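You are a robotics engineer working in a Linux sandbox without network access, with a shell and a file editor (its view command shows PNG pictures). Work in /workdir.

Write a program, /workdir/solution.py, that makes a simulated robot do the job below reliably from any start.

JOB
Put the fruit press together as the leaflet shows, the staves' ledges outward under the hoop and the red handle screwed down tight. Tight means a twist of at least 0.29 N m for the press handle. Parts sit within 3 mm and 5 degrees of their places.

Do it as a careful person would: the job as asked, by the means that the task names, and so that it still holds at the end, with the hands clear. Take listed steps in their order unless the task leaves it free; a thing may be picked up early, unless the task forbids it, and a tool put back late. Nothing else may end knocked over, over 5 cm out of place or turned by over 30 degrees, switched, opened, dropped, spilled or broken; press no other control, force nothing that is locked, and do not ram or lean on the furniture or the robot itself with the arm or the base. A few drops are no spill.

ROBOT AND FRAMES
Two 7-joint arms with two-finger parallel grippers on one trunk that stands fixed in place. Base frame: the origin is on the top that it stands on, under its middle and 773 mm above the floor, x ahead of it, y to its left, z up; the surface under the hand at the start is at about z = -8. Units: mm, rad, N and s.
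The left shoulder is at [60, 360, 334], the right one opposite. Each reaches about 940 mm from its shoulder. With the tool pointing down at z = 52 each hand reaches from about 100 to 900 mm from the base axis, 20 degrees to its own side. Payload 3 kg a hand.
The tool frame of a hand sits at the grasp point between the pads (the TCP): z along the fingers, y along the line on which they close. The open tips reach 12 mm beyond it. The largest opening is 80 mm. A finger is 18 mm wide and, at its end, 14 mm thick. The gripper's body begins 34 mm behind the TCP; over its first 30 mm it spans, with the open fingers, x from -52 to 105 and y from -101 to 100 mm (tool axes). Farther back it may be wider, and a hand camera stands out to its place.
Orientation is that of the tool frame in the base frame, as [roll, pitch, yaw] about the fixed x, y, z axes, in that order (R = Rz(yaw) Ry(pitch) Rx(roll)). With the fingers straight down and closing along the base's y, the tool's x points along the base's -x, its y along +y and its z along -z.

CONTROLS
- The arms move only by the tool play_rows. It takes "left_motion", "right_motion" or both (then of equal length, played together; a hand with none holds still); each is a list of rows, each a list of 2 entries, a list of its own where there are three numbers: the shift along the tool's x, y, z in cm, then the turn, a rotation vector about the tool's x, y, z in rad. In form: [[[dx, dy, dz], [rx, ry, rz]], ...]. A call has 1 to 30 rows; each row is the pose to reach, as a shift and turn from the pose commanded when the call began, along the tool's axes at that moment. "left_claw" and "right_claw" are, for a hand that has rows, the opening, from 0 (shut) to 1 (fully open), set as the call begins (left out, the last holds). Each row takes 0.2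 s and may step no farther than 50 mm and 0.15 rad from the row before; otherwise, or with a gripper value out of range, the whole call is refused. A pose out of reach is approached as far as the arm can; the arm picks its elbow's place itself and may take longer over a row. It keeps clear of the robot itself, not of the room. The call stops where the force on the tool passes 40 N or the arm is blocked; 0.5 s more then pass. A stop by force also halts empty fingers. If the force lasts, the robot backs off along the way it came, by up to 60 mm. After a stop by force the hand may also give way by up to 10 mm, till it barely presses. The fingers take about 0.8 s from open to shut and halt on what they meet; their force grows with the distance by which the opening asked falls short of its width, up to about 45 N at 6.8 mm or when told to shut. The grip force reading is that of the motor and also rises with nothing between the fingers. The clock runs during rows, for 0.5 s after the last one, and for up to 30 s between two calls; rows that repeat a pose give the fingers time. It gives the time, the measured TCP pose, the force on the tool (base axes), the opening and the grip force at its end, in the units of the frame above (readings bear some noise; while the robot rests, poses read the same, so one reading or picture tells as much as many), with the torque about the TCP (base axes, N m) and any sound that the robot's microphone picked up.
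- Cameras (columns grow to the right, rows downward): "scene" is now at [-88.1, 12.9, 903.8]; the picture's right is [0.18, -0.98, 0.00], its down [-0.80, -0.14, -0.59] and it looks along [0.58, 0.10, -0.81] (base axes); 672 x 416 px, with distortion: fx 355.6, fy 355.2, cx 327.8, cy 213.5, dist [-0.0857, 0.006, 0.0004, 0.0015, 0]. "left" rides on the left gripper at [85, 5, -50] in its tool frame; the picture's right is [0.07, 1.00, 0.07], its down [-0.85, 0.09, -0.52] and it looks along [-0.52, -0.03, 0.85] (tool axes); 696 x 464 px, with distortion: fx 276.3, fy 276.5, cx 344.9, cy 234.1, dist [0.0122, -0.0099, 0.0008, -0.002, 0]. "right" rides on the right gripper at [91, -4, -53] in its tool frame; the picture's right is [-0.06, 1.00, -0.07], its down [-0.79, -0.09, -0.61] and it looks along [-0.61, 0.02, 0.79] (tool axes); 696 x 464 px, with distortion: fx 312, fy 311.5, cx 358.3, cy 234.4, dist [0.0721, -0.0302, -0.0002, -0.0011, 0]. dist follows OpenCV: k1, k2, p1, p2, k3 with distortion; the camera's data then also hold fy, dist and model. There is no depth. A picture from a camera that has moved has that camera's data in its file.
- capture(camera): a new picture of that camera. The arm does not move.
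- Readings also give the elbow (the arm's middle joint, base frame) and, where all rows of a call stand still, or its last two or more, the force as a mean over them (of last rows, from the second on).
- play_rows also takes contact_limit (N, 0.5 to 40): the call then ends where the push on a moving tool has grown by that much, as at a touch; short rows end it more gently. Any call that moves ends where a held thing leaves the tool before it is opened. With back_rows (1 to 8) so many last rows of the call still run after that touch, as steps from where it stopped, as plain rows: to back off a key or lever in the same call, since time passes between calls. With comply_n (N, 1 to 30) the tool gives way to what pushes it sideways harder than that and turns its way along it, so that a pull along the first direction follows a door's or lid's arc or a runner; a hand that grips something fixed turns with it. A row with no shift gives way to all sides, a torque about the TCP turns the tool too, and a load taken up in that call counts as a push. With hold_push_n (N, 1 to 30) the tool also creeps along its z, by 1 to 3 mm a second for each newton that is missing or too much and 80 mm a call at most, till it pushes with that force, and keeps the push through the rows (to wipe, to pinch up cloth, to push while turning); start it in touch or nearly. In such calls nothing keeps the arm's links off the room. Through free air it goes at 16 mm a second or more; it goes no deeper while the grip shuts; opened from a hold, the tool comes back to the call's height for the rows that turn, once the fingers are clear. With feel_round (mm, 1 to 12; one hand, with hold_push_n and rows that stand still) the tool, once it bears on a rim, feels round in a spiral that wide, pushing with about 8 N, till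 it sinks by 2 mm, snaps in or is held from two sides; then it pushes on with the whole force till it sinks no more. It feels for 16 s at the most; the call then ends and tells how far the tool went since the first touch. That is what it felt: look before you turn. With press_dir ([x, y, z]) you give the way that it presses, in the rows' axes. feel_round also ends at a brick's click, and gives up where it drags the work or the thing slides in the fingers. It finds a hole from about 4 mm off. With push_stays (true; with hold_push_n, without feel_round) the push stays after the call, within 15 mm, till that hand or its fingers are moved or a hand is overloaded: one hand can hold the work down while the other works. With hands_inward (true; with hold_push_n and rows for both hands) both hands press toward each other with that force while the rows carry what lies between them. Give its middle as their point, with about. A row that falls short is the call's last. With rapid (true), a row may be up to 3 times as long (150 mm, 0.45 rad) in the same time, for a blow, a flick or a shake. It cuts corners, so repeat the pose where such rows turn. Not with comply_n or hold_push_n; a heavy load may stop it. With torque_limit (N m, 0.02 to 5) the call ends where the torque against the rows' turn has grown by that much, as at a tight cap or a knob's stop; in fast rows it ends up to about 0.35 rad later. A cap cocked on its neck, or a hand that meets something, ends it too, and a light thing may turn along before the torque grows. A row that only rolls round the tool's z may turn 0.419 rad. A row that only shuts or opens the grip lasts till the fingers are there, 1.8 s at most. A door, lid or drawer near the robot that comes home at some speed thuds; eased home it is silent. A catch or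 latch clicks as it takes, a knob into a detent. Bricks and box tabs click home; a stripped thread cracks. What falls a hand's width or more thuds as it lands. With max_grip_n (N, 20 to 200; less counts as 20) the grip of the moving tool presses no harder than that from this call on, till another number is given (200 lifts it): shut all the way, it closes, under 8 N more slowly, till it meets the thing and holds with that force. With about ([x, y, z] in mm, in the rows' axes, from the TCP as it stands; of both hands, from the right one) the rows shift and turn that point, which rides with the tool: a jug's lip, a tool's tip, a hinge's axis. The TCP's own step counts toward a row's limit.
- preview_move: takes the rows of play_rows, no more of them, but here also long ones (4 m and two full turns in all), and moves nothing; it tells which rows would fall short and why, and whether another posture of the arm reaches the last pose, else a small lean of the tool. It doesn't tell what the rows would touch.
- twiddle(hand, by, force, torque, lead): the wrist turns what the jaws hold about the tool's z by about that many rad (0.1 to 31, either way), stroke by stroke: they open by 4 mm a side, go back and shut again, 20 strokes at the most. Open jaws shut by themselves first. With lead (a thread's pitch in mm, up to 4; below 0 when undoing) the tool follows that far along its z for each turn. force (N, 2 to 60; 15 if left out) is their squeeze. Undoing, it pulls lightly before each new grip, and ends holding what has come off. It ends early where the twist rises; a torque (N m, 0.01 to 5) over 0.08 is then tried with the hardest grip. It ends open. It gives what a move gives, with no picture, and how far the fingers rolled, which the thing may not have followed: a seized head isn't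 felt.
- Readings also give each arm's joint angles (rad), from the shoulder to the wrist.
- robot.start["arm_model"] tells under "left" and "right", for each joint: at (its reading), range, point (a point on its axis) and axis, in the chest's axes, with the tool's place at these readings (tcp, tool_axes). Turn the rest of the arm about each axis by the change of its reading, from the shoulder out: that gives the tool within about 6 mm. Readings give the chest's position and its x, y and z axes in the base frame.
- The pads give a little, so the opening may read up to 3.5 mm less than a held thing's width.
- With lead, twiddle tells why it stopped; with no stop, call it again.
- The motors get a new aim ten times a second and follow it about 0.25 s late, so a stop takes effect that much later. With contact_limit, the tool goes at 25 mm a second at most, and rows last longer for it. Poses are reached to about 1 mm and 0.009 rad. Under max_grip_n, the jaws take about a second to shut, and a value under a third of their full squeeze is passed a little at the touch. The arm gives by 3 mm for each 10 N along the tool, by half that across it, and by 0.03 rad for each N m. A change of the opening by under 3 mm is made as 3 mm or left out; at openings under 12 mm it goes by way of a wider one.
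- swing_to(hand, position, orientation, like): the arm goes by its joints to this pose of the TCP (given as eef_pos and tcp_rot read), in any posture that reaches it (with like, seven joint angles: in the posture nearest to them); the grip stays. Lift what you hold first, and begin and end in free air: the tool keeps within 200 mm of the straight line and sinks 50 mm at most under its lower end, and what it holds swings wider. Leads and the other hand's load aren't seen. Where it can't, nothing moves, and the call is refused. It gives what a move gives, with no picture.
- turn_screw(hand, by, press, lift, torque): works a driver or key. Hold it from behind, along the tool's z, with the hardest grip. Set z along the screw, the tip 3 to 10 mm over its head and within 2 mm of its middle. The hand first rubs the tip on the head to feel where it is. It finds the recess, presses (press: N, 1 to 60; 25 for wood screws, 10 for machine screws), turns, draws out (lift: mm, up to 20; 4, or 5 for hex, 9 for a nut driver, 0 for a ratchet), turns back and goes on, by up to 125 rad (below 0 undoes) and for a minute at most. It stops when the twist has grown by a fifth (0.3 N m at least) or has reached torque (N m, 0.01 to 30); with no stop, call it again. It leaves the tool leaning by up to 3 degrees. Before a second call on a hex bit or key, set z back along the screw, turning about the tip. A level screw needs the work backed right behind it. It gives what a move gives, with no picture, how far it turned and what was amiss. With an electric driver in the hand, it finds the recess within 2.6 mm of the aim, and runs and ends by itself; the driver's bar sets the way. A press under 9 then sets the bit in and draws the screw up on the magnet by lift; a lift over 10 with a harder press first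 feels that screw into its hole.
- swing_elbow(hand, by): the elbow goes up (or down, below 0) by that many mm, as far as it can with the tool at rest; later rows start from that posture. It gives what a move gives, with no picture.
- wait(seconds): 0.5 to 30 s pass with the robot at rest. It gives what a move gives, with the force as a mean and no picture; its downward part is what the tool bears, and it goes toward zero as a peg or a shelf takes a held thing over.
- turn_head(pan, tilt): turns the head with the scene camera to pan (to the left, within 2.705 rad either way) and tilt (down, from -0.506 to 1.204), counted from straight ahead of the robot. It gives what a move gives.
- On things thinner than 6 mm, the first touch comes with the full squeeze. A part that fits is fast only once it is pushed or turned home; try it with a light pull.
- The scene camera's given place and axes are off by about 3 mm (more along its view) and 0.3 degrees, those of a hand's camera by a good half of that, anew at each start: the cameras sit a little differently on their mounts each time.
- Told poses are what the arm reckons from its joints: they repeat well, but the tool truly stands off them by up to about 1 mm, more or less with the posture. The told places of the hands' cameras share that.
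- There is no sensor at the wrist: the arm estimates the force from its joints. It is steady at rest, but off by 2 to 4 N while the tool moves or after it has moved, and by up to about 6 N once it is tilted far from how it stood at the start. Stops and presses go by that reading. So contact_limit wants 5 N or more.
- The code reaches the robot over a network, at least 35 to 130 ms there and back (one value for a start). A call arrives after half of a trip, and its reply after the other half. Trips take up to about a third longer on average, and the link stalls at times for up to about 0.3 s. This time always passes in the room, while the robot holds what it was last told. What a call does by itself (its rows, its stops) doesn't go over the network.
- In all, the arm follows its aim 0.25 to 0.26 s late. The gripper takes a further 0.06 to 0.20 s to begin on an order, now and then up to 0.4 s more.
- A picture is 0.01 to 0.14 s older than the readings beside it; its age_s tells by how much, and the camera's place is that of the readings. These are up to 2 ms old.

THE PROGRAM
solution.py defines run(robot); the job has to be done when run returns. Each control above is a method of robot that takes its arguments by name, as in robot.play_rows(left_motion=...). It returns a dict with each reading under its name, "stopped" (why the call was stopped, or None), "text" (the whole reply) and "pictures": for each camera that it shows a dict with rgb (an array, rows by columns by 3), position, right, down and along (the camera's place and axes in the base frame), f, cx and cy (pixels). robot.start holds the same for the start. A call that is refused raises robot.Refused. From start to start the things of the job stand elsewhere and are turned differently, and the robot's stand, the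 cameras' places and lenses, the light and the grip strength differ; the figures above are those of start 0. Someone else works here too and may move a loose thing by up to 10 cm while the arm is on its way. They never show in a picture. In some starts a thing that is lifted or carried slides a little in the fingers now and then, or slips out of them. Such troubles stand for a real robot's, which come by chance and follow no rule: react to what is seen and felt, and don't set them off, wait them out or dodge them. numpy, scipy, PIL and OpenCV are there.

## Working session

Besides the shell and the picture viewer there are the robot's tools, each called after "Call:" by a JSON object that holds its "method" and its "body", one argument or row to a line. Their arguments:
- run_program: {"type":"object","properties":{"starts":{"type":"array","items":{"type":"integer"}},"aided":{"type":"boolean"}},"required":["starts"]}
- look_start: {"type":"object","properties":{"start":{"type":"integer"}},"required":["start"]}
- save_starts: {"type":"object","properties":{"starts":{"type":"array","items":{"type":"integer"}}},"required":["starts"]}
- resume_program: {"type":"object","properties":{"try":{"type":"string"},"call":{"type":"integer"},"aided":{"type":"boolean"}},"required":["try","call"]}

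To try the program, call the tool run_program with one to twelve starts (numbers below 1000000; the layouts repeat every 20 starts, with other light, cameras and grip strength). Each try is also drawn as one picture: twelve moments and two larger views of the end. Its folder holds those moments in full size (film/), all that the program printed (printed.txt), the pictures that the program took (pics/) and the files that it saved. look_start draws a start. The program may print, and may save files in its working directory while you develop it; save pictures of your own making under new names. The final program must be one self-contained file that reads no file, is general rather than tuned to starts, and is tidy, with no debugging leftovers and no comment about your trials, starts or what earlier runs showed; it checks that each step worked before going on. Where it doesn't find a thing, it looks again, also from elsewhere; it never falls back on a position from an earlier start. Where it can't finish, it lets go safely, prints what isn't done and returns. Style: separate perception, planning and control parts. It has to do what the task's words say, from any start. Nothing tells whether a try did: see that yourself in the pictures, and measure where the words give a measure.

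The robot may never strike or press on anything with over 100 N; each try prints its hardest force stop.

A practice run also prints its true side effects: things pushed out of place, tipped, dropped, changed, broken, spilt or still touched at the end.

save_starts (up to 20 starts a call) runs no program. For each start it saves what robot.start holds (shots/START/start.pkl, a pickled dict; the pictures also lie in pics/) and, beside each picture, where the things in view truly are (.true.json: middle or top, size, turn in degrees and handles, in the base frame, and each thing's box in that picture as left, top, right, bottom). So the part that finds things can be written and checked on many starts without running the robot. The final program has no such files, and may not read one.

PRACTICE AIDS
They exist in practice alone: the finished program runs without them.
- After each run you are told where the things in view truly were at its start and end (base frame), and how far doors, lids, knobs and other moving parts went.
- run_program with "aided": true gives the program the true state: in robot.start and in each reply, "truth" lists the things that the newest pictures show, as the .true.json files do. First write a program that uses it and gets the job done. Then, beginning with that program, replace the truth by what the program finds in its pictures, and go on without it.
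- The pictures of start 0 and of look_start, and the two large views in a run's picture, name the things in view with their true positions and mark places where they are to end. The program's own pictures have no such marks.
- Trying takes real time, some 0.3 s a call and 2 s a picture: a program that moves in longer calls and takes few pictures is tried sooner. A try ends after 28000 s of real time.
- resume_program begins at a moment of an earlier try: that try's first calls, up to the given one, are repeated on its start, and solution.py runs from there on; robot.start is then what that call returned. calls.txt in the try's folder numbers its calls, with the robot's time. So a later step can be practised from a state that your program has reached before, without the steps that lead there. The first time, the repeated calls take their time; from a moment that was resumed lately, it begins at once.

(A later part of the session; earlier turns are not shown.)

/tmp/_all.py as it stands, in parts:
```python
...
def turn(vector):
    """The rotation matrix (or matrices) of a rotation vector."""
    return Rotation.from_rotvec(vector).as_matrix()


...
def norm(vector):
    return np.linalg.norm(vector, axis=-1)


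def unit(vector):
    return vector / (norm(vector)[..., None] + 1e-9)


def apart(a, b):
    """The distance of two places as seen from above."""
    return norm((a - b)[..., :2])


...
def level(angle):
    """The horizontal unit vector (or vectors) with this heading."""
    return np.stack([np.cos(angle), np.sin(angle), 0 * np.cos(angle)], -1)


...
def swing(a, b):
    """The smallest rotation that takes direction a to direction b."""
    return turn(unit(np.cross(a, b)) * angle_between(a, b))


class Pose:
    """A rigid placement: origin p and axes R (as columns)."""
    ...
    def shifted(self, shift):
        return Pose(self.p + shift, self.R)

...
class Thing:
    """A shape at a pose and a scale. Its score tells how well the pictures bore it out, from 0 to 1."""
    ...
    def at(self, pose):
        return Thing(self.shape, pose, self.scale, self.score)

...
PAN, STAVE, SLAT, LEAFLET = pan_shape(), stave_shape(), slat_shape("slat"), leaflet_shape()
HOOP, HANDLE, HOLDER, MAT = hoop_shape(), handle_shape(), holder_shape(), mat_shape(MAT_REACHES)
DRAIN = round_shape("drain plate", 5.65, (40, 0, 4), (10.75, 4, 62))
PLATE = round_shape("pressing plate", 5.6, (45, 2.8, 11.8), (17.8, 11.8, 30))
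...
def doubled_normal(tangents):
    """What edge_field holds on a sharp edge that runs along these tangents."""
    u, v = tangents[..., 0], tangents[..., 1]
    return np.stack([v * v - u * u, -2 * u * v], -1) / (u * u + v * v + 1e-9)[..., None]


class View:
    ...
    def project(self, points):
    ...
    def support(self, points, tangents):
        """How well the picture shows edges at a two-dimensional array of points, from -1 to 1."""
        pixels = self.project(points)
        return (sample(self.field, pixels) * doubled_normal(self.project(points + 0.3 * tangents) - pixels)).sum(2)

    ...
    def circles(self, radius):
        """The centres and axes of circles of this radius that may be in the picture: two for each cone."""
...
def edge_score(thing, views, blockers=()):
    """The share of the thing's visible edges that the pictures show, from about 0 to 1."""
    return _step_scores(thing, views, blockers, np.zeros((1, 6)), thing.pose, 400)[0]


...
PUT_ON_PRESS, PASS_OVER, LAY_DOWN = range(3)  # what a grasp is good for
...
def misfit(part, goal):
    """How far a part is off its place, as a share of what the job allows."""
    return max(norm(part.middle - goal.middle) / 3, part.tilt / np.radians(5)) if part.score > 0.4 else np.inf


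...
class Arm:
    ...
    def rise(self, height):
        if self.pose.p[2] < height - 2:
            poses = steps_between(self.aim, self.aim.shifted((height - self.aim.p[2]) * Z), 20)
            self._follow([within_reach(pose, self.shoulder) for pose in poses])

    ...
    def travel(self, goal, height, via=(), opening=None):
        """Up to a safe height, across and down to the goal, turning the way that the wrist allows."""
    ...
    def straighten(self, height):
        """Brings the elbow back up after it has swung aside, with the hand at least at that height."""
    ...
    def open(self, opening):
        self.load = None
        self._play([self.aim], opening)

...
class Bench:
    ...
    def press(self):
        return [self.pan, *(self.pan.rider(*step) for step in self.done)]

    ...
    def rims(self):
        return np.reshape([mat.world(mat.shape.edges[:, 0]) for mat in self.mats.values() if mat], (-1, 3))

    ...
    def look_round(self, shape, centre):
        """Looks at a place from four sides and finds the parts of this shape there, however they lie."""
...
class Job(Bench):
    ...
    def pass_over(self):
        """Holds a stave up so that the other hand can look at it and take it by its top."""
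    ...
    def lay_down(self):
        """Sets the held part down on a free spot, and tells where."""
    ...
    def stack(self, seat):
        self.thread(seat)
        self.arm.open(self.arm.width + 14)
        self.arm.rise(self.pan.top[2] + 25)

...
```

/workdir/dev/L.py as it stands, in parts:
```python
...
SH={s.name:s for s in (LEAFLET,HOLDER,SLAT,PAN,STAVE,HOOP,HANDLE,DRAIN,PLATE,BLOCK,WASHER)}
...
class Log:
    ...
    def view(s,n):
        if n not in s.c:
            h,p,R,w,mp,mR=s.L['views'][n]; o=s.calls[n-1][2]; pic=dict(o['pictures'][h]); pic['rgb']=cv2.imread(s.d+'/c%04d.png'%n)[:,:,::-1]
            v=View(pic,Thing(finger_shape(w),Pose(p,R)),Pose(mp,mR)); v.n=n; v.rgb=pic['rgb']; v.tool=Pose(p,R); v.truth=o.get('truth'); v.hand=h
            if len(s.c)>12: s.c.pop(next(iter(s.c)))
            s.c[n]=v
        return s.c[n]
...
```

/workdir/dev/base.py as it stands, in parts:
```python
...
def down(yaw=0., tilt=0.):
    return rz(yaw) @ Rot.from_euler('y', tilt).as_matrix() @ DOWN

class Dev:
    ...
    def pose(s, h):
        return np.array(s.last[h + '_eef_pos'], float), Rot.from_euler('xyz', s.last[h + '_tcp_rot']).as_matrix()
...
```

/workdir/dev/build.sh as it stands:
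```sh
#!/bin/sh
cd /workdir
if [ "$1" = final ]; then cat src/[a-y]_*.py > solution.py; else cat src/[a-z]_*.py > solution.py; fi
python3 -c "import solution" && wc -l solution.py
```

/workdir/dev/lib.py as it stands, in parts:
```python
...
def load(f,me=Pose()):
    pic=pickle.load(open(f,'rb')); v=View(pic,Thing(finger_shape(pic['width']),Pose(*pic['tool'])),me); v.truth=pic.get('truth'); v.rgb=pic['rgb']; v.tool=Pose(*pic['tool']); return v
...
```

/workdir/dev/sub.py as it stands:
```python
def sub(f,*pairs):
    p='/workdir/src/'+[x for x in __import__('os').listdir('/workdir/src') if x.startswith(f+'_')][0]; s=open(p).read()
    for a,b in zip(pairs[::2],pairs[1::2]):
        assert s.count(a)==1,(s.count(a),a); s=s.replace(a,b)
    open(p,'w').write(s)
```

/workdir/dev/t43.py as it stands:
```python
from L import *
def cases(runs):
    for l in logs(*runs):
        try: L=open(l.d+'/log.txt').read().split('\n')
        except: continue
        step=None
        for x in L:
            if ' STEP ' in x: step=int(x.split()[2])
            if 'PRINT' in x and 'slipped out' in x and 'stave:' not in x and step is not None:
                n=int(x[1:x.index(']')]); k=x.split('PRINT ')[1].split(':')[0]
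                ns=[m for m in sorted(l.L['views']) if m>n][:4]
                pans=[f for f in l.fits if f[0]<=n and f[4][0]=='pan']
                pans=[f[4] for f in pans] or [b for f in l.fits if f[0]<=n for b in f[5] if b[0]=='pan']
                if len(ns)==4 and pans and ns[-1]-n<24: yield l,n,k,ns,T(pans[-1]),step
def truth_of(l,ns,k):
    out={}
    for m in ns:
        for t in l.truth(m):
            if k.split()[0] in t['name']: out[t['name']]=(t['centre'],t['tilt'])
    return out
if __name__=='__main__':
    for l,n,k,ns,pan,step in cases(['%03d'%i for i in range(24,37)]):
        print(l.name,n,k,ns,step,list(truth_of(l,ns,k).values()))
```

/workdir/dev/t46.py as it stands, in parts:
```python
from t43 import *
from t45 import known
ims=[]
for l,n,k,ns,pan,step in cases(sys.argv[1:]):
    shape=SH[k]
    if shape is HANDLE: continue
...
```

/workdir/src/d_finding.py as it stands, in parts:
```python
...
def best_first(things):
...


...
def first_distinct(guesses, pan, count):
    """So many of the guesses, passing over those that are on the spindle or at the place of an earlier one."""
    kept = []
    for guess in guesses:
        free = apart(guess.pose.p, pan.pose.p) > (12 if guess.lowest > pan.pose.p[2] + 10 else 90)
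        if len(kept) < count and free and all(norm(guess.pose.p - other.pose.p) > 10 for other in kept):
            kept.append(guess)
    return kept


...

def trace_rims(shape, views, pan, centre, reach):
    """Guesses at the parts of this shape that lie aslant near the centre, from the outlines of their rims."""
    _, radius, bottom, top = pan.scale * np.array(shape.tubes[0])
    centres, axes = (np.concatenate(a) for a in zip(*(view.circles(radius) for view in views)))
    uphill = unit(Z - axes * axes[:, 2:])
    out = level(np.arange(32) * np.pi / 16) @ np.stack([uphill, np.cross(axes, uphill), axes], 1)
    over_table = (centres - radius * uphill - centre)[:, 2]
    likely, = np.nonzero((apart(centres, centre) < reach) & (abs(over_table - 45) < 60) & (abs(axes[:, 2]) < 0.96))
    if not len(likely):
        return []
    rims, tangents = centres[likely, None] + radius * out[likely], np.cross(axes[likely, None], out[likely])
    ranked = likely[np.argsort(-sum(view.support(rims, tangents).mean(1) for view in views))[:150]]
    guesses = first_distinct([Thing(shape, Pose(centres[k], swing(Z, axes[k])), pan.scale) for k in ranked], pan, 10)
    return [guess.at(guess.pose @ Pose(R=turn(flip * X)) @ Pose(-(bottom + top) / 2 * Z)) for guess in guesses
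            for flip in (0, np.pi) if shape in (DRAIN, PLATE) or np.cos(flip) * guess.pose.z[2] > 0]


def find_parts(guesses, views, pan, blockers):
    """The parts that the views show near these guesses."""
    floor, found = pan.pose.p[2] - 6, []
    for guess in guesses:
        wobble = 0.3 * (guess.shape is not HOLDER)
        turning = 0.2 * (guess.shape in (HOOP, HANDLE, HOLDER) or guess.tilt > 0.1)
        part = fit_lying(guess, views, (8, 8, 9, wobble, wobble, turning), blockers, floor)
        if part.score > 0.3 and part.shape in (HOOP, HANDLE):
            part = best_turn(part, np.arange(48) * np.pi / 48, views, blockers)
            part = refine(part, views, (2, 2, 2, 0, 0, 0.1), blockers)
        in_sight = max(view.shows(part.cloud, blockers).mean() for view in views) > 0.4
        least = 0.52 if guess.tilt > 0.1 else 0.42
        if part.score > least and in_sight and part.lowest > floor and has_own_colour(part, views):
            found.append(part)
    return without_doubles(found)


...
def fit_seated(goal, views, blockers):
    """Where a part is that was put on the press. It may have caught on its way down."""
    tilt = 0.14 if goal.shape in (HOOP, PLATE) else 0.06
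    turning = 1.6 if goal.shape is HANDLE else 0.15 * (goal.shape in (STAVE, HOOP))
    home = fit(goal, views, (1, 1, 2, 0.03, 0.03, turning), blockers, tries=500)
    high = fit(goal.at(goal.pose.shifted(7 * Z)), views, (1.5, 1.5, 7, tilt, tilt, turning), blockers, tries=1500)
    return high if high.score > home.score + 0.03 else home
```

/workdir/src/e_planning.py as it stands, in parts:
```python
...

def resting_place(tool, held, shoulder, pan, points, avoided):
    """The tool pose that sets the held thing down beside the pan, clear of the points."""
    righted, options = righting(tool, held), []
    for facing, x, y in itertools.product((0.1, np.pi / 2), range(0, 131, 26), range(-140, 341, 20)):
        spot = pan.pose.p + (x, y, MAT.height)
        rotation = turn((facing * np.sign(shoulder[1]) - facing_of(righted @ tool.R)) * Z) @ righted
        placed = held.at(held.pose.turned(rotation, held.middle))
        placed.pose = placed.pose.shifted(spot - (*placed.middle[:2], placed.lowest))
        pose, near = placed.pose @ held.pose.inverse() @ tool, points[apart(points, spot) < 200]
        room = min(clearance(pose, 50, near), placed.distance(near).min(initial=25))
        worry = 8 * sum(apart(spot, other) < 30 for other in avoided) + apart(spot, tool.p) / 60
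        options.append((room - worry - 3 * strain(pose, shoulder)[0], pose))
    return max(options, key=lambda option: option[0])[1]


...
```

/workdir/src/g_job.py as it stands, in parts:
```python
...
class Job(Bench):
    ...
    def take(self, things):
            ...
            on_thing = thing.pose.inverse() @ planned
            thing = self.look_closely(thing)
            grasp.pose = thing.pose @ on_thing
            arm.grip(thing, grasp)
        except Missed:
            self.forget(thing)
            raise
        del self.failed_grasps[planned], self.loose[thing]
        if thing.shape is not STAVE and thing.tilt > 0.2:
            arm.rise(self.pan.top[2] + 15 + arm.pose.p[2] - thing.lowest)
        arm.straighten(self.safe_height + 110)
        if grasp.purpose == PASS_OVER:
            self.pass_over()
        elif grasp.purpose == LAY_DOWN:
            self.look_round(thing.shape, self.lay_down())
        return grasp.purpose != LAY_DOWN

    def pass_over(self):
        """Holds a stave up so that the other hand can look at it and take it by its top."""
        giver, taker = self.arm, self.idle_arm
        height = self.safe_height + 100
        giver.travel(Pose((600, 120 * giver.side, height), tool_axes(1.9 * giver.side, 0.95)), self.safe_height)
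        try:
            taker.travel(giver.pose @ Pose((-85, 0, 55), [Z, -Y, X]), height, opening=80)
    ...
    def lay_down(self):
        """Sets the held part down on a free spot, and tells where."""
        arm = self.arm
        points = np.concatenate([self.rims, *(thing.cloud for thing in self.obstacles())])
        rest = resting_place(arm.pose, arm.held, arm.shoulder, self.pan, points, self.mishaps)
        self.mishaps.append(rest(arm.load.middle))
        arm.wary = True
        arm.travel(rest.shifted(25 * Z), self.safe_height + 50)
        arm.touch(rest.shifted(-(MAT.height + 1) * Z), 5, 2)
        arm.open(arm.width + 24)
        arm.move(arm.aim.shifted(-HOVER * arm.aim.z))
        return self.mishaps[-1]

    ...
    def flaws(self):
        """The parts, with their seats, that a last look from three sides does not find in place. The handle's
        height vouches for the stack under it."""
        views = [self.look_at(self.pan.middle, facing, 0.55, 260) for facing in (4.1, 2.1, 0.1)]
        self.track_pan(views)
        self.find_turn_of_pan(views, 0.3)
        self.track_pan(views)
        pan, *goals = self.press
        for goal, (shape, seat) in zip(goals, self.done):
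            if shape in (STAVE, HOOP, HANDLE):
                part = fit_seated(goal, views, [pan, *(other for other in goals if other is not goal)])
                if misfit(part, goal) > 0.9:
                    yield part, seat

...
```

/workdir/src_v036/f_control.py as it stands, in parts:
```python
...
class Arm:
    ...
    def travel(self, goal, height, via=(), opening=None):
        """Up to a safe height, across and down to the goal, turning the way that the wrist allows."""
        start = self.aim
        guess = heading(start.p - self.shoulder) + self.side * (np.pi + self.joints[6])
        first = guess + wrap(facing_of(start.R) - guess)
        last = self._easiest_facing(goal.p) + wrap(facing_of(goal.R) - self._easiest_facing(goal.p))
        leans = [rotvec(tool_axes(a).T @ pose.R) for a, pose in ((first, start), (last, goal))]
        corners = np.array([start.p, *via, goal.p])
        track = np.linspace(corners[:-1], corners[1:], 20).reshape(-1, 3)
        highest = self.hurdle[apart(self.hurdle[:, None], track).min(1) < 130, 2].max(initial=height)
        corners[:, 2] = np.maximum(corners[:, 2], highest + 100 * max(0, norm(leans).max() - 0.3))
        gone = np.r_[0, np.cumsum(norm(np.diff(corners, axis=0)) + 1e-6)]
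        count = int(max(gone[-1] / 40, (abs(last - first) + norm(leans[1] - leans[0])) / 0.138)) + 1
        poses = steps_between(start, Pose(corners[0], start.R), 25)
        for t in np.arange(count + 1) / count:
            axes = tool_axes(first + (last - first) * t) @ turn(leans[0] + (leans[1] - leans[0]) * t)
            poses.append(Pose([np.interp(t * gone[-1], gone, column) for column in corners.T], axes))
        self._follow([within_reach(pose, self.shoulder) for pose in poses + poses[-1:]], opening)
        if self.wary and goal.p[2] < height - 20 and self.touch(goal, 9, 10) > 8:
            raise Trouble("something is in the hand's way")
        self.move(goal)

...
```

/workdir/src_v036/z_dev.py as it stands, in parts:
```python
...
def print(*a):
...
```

```bash
cd /workdir/dev; python3 - <<'E'
from sub import sub
s=open('/workdir/src/d_finding.py').read()
a=s.index('def trace_rims('); b=s.index('def find_parts(')
sub('d',s[a:b],'''def rim_scores(centres, axes, radius, views):
    """How well the views show these circles. Seen edge on, a circle would fit any line, so that does not count."""
    uphill = unit(Z - axes * axes[:, 2:])
    out = level(np.arange(32) * np.pi / 16) @ np.stack([uphill, np.cross(axes, uphill), axes], 1)
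    return sum(view.support(centres[:, None] + radius * out, np.cross(axes[:, None], out)).mean(1)
               * np.abs((unit(centres - view.pose.p) * axes).sum(1)).clip(0, 0.3) for view in views)


def trace_rims(shape, views, pan, centre, reach):
    """Guesses at the parts of this shape that lie aslant near the centre, from the outlines of their rims."""
    _, radius, bottom, top = pan.scale * np.array(shape.tubes[0])
    centres, axes = (np.concatenate(a) for a in zip(*(view.circles(radius) for view in views)))
    over_table = centres[:, 2] - radius * norm(axes[:, :2]) - centre[2]
    likely, = np.nonzero((apart(centres, centre) < reach) & (abs(over_table - 45) < 60) & (abs(axes[:, 2]) < 0.96))
    if not len(likely):
        return []
    ranked = likely[np.argsort(-rim_scores(centres[likely], axes[likely], radius, views))[:200]]
    guesses = first_distinct([Thing(shape, Pose(centres[k], swing(Z, axes[k])), pan.scale) for k in ranked], pan, 10)
    return [guess.at(guess.pose @ Pose(R=turn(flip * X)) @ Pose(-(bottom + top) / 2 * Z)) for guess in guesses
            for flip in (0, np.pi) if shape in (DRAIN, PLATE) or np.cos(flip) * guess.pose.z[2] > 0]


''','''        free = apart(guess.pose.p, pan.pose.p) > (12 if guess.lowest > pan.pose.p[2] + 10 else 90)
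''','''        free = apart(guess.pose.p, pan.pose.p) > (12 if guess.pose.p[2] > pan.pose.p[2] + 10 else 90)
''','''    return high if high.score > home.score + 0.03 else home
''','''    return high if high.score > home.score + 0.03 and goal.shape is not DRAIN else home
''','''"""Where a part is that was put on the press. It may have caught on its way down."""''',
'''"""Where a part is that was put on the press. But for the drain plate, it may have caught on its way down."""''')
sub('g','''                if misfit(part, goal) > 0.9:
''','''                if misfit(part, goal) > (0.9 if shape is HOOP else 1):
''','''        if thing.shape is not STAVE and thing.tilt > 0.2:
            arm.rise(self.pan.top[2] + 15 + arm.pose.p[2] - thing.lowest)
        arm.straighten(self.safe_height + 110)
        if grasp.purpose == PASS_OVER:
            self.pass_over()
        elif grasp.purpose == LAY_DOWN:
            self.look_round(thing.shape, self.lay_down())
        return grasp.purpose != LAY_DOWN
''','''        if grasp.purpose == LAY_DOWN:
            self.look_round(thing.shape, self.lay_down())
            return False
        if thing.shape is not STAVE and thing.tilt > 0.2:
            arm.rise(self.pan.top[2] + 15 + arm.pose.p[2] - thing.lowest)
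        arm.straighten(self.safe_height + 110)
        if grasp.purpose == PASS_OVER:
            self.pass_over()
        return True
''','''        """Sets the held part down on a free spot, and tells where."""
''','''        """Sets the held part down on a free spot, lifting it no higher than need be, and tells where."""
''','''        arm.travel(rest.shifted(25 * Z), self.safe_height + 50)
''','''        highest = highest_along(points, [arm.pose.p, rest.p], 150, self.pan.pose.p[2] + 30)
        arm.travel(rest.shifted(25 * Z), highest + norm(arm.load.cloud).max() + 15)
''')
sub('e','''def resting_place(''','''def highest_along(points, corners, width, least):
    """The height of the highest point within that width of a track through these corners."""
    track = np.linspace(corners[:-1], corners[1:], 20).reshape(-1, 3)
    return points[apart(points[:, None], track).min(1) < width, 2].max(initial=least)


def resting_place(''')
sub('f','''        track = np.linspace(corners[:-1], corners[1:], 20).reshape(-1, 3)
        highest = self.hurdle[apart(self.hurdle[:, None], track).min(1) < 130, 2].max(initial=height)
''','''        highest = highest_along(self.hurdle, corners, 130, height)
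''')
E
sed -i 's/ns=\[m for m in sorted(l.L\[.views.\]) if m>n\]\[:4\]/seat={m for f in l.fits if f[1]=="fit_seated" for m in f[2]}; ns=[m for m in sorted(l.L["views"]) if m>n and m not in seat][:4]/; s/ns\[-1\]-n<24/ns[-1]-n<36/' t43.py; python3 t46.py 036 037 | grep -v ", 0)\] " | cut -c1-220
```

```text
036_81 388 washer [] 10 1.0 3.0 [([324.0, 282.0, -3.0], 0, 0.78), ([323.0, 282.0, 3.0], 0, 0.62), ([461.0, 330.0, 5.0], 71, 0.55)]
036_100 258 hoop [([405.0, 349.0, 9.0], 4)] 10 1.0 7.4 [([405.0, 350.0, 9.0], 4, 0.64)]
036_100 395 block [([537.0, 525.0, 3.0], 12)] 10 1.2 3.2 [([700.0, 313.0, -3.0], 0, 0.72)]
036_101 32 drain plate [([638.0, 199.0, 21.0], 110)] 20 1.0 4.2 [([638.0, 199.0, 21.0], 110, 0.61)]
036_101 277 drain plate [([673.0, 261.0, 23.0], 117)] 20 1.0 4.3 [([673.0, 261.0, 23.0], 117, 0.6)]
036_101 362 drain plate [([658.0, 255.0, 36.0], 9)] 20 1.0 3.9 [([657.0, 255.0, 36.0], 9, 0.79)]
036_102 32 drain plate [([522.0, 170.0, 32.0], 98)] 20 1.0 3.6 []
036_103 303 hoop [([489.0, 86.0, 71.0], 47)] 10 1.0 5.9 [([489.0, 87.0, 69.0], 46, 0.75)]
036_105 448 washer [] 10 0.8 2.1 [([382.0, 227.0, 2.0], 0, 0.76)]
036_107 516 hoop [([467.0, 118.0, 43.0], 55)] 10 0.9 5.9 [([467.0, 118.0, 43.0], 54, 0.75)]
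036_108 243 hoop [([429.0, 148.0, 9.0], 5)] 10 0.9 5.3 [([430.0, 150.0, 10.0], 0, 0.6)]
036_109 459 washer [] 10 0.9 2.4 [([462.0, 297.0, 1.0], 0, 0.85)]
037_102 32 drain plate [([519.0, 173.0, 32.0], 98)] 20 0.9 3.4 []
037_103 315 hoop [([490.0, 96.0, 64.0], 37)] 10 1.0 6.0 [([490.0, 96.0, 63.0], 37, 0.75)]
037_108 243 hoop [([428.0, 148.0, 9.0], 5)] 10 1.0 6.5 [([428.0, 149.0, 9.0], 5, 0.72)]
037_123 32 drain plate [([515.0, 107.0, 34.0], 105)] 20 1.1 3.5 []
```

```bash
cd /workdir/dev; cat > t48.py <<'E'
from t43 import *
from t45 import known
DATA=[]
TRUE={'036_101:32':(632,171,31),'036_101:277':(689,281,36),'036_102:32':(514,142,35),'037_102:32':(511,146,35),'037_123:32':(511,80,41),'036_103:303':(489,87,69),'036_107:516':(467,118,43),'037_103:315':(490,96,63)}
for l,n,k,ns,pan,step in cases(['036','037']):
    key='%s:%d'%(l.name,n)
    if key not in TRUE: continue
    shape=SH[k]; tr=list(truth_of(l,ns,k).values())[0]
    views=[l.view(m) for m in ns]; o=l.calls[n-1][2]; centre=np.r_[o[views[0].hand+'_eef_pos'][:2],pan.pose.p[2]]
    R=shape.tubes[0][1]*pan.scale
    CN=[v.circles(R) for v in views]; own=np.concatenate([np.full(len(c[0]),i) for i,c in enumerate(CN)])
    C,N=(np.concatenate(a) for a in zip(*CN))
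    ot=C[:,2]-R*norm(N[:,:2])-centre[2]; ok=(apart(C,centre)<240)&(abs(ot-45)<60)&(abs(N[:,2])<.96); C,N,own=C[ok],N[ok],own[ok]
    tilt=np.degrees(np.arccos(abs(N[:,2]))); tt=min(tr[1],180-tr[1]); good=(norm(C-TRUE[key])<16)&(abs(tilt-tt)<15)
    up=unit(Z-N*N[:,2:]); out=level(np.arange(32)*np.pi/16)@np.stack([up,np.cross(N,up),N],1)
    S=np.array([v.support(C[:,None]+R*out,np.cross(N[:,None],out)) for v in views]); O=np.array([abs((unit(C-v.pose.p)*N).sum(1)) for v in views])
    TT=np.array([doubled_normal(v.project(C[:,None]+R*out+.3*np.cross(N[:,None],out))-v.project(C[:,None]+R*out)) for v in views])
    DATA.append((key,C,N,own,good,S,O,TT))
    i=np.nonzero(good)[0]; i=i[np.argsort(-S.mean((0,2))[i])[:2]]
    print(key,len(C),good.sum(),[(C[j].round().tolist(),own[j],S[:,j].mean(1),O[:,j]) for j in i[:1]])
pickle.dump(DATA,open('/tmp/rims.pkl','wb'))
E
python3 t48.py
```

```text
036_101:32 4467 17 [([633.0, 172.0, 32.0], np.int64(0), array([0.69, 0.62, 0.3 , 0.51]), array([0.9 , 0.63, 0.25, 0.49]))]
036_101:277 4010 49 [([688.0, 279.0, 35.0], np.int64(2), array([0.46, 0.62, 0.83, 0.49]), array([0.2 , 0.01, 0.58, 0.49]))]
036_102:32 4019 13 [([513.0, 144.0, 41.0], np.int64(3), array([0.51, 0.49, 0.32, 0.69]), array([0.67, 0.27, 0.24, 0.04]))]
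036_103:303 2146 9 [([484.0, 90.0, 79.0], np.int64(0), array([0.71, 0.57, 0.29, 0.25]), array([0.55, 0.95, 0.91, 0.53]))]
036_107:516 1884 9 [([464.0, 121.0, 50.0], np.int64(0), array([0.68, 0.65, 0.5 , 0.46]), array([0.38, 0.84, 0.91, 0.51]))]
037_102:32 4072 6 [([514.0, 143.0, 29.0], np.int64(2), array([0.26, 0.21, 0.42, 0.58]), array([0.62, 0.19, 0.28, 0.04]))]
037_103:315 2162 7 [([488.0, 100.0, 68.0], np.int64(3), array([0.46, 0.59, 0.57, 0.72]), array([0.54, 0.83, 1.  , 0.8 ]))]
037_123:32 4872 19 [([511.0, 79.0, 37.0], np.int64(1), array([0.16, 0.53, 0.36, 0.58]), array([0.64, 0.16, 0.29, 0.02]))]
```

```bash
cd /workdir/dev; cat > t49.py <<'E'
from t43 import *
TRUE={'036_101:32':(632,171,31),'036_101:277':(689,281,36),'036_102:32':(514,142,35),'037_102:32':(511,146,35),'037_123:32':(511,80,41),'036_103:303':(489,87,69),'036_107:516':(467,118,43),'037_103:315':(490,96,63)}
def rs(centres, axes, radius, views, lo,hi):
    uphill = unit(Z - axes * axes[:, 2:])
    out = level(np.arange(24) * np.pi / 12) @ np.stack([uphill, np.cross(axes, uphill), axes], 1)
    return sum(view.support(centres[:, None] + radius * out, np.cross(axes[:, None], out)).mean(1)
               * np.abs((unit(centres - view.pose.p) * axes).sum(1)).clip(lo, hi)/hi for view in views)/4
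for l,n,k,ns,pan,step in cases(['036','037']):
    key='%s:%d'%(l.name,n)
    if key not in TRUE: continue
    shape=SH[k]; tr=list(truth_of(l,ns,k).values())[0]
    views=[l.view(m) for m in ns]; o=l.calls[n-1][2]; centre=np.r_[o[views[0].hand+'_eef_pos'][:2],pan.pose.p[2]]
    R=shape.tubes[0][1]*pan.scale
    C0,N0=(np.concatenate(a) for a in zip(*[v.circles(R) for v in views]))
    ot=C0[:,2]-R*norm(N0[:,:2])-centre[2]; ok=(apart(C0,centre)<240)&(abs(ot-45)<60)&(abs(N0[:,2])<.96); C0,N0=C0[ok],N0[ok]; res=[]
    for lo,hi,top,rounds in ((.3,.3,400,50),(.1,.3,400,50),(0,.3,400,50),(.1,.3,1000,40),(.1,.5,1000,40)):
        t0=time.time(); s=rs(C0,N0,R,views,lo,hi); i=np.argsort(-s)[:top]; C,N,s=C0[i],N0[i],s[i]; rng=np.random.default_rng(0)
        for st in np.geomspace(1,.2,rounds):
            c=C+rng.normal(size=C.shape)*4*st; a=unit(N+rng.normal(size=C.shape)*.08*st); s2=rs(c,a,R,views,lo,hi); b=s2>s; C[b],N[b],s[b]=c[b],a[b],s2[b]
        kept=[]
        for i in np.argsort(-s):
            if len(kept)<40 and all(norm(C[i]-C[j])>10 for j in kept): kept.append(i)
        tilt=np.degrees(np.arccos(abs(N[:,2]))); tt=min(tr[1],180-tr[1]); good=(norm(C-TRUE[key])<12)&(abs(tilt-tt)<15)
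        res.append(([(r,round(float(s[i]),2)) for r,i in enumerate(kept) if good[i]][:1],round(time.time()-t0,1)))
    print(key,res)
E
python3 t49.py
```

```text
036_101:32 [([(8, 0.54)], 0.3), ([(2, 0.55)], 0.2), ([(2, 0.53)], 0.2), ([(2, 0.53)], 0.4), ([(2, 0.52)], 0.4)]
036_101:277 [([(0, 0.64)], 0.2), ([(1, 0.48)], 0.2), ([(2, 0.48)], 0.2), ([(1, 0.48)], 0.4), ([(5, 0.43)], 0.4)]
036_102:32 [([(1, 0.59)], 0.2), ([(8, 0.42)], 0.2), ([(12, 0.41)], 0.2), ([(9, 0.41)], 0.4), ([], 0.4)]
036_103:303 [([(0, 0.74)], 0.2), ([(0, 0.75)], 0.2), ([(0, 0.73)], 0.2), ([(0, 0.74)], 0.4), ([(0, 0.74)], 0.4)]
036_107:516 [([(0, 0.78)], 0.2), ([(0, 0.78)], 0.2), ([(0, 0.78)], 0.2), ([(0, 0.74)], 0.5), ([(0, 0.65)], 0.5)]
037_102:32 [([(1, 0.57)], 0.3), ([(11, 0.42)], 0.2), ([(22, 0.38)], 0.2), ([(8, 0.44)], 0.4), ([], 0.4)]
037_103:315 [([(0, 0.66)], 0.2), ([(0, 0.67)], 0.2), ([(0, 0.66)], 0.2), ([(0, 0.69)], 0.4), ([(0, 0.69)], 0.4)]
037_123:32 [([], 0.3), ([(13, 0.34)], 0.3), ([(39, 0.3)], 0.3), ([(8, 0.35)], 0.5), ([], 0.5)]
```

```bash
cd /workdir/dev; python3 - <<'E'
from sub import sub
s=open('/workdir/src/d_finding.py').read()
a=s.index('def rim_scores('); b=s.index('def find_parts(')
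sub('d',s[a:b],'''def settle_circles(centres, axes, radius, views):
    """The likeliest of these circles, each nudged to where the views show it best, as frames; best first."""
    def scores(centres, axes):
        uphill = unit(Z - axes * axes[:, 2:])
        out = level(np.arange(24) * np.pi / 12) @ np.stack([uphill, np.cross(axes, uphill), axes], 1)
        rims, tangents = centres[:, None] + radius * out, np.cross(axes[:, None], out)
        openness = [np.abs((unit(centres - view.pose.p) * axes).sum(1)) for view in views]  # edge on, any line fits
        return (np.clip(openness, 0.12, 0.3) * [view.support(rims, tangents).mean(1) for view in views]).sum(0)

    kept, random = np.argsort(-scores(centres, axes))[:1000], np.random.default_rng(0)
    centres, axes = centres[kept], axes[kept]
    for step in np.geomspace(4, 0.8, 40):
        moved, tipped = random.normal(centres, step), unit(random.normal(axes, step / 50))
        better = scores(moved, tipped) > scores(centres, axes)
        centres[better], axes[better] = moved[better], tipped[better]
    return [Pose(centres[k], swing(Z, axes[k])) for k in np.argsort(-scores(centres, axes))]


def trace_rims(shape, views, pan, centre, reach):
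    """Guesses at the parts of this shape that lie aslant near the centre, from the outlines of their rims."""
    _, radius, bottom, top = pan.scale * np.array(shape.tubes[0])
    centres, axes = (np.concatenate(a) for a in zip(*(view.circles(radius) for view in views)))
    over_table = centres[:, 2] - radius * norm(axes[:, :2]) - centre[2]
    likely = (apart(centres, centre) < reach) & (over_table > -15) & (over_table < 105) & (abs(axes[:, 2]) < 0.96)
    frames = settle_circles(centres[likely], axes[likely], radius, views) if likely.any() else []
    guesses = []
    for rim in first_distinct([Thing(shape, frame, pan.scale) for frame in frames], pan, 60):
        for flip in (0, np.pi) if shape in (DRAIN, PLATE) else [np.pi * (rim.pose.z[2] < 0)]:
            guesses.append(rim.at(rim.pose @ Pose(R=turn(flip * X)) @ Pose(-(bottom + top) / 2 * Z)))
            guesses[-1].score = edge_score(guesses[-1], views)
    return best_first(guesses)[:10]


''')
E
python3 t46.py 036 037 | grep -v ", 0)\] " | cut -c1-220
```

```text
036_81 388 washer [] 10 1.8 2.6 [([324.0, 282.0, -3.0], 0, 0.78), ([461.0, 329.0, 5.0], 71, 0.55)]
036_100 258 hoop [([405.0, 349.0, 9.0], 4)] 10 1.9 7.5 [([405.0, 350.0, 9.0], 4, 0.64)]
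036_100 395 block [([537.0, 525.0, 3.0], 12)] 10 2.0 2.8 [([700.0, 313.0, -3.0], 0, 0.73)]
036_101 32 drain plate [([638.0, 199.0, 21.0], 110)] 10 2.0 1.4 [([638.0, 199.0, 21.0], 110, 0.61)]
036_101 277 drain plate [([673.0, 261.0, 23.0], 117)] 10 2.0 1.9 [([673.0, 261.0, 23.0], 117, 0.62)]
036_101 362 drain plate [([658.0, 255.0, 36.0], 9)] 10 2.0 1.7 [([657.0, 255.0, 36.0], 9, 0.79)]
036_102 32 drain plate [([522.0, 170.0, 32.0], 98)] 10 2.1 1.6 [([522.0, 169.0, 31.0], 99, 0.59)]
036_103 303 hoop [([489.0, 86.0, 71.0], 47)] 10 1.9 7.0 [([489.0, 87.0, 69.0], 46, 0.76)]
036_105 448 washer [] 10 1.6 2.3 [([382.0, 227.0, 2.0], 0, 0.76)]
036_107 516 hoop [([467.0, 118.0, 43.0], 55)] 10 1.8 5.2 [([467.0, 118.0, 43.0], 54, 0.75)]
036_108 243 hoop [([429.0, 148.0, 9.0], 5)] 10 2.0 5.8 [([429.0, 149.0, 10.0], 5, 0.71)]
036_109 459 washer [] 10 1.8 2.1 [([462.0, 297.0, 1.0], 0, 0.85)]
037_102 32 drain plate [([519.0, 173.0, 32.0], 98)] 10 1.9 1.5 [([519.0, 172.0, 31.0], 99, 0.58)]
037_103 315 hoop [([490.0, 96.0, 64.0], 37)] 10 2.0 6.2 [([490.0, 96.0, 63.0], 37, 0.75)]
037_108 243 hoop [([428.0, 148.0, 9.0], 5)] 10 2.0 7.2 [([428.0, 149.0, 9.0], 5, 0.72)]
037_123 32 drain plate [([515.0, 107.0, 34.0], 105)] 10 2.1 1.4 [([515.0, 108.0, 35.0], 105, 0.69)]
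```

```bash
cd /workdir/dev; ./build.sh; awk 'length>120' ../src/[a-g]_*.py; python3 -m pyflakes ../solution.py 2>/dev/null | head
```

```text
2110 solution.py
```

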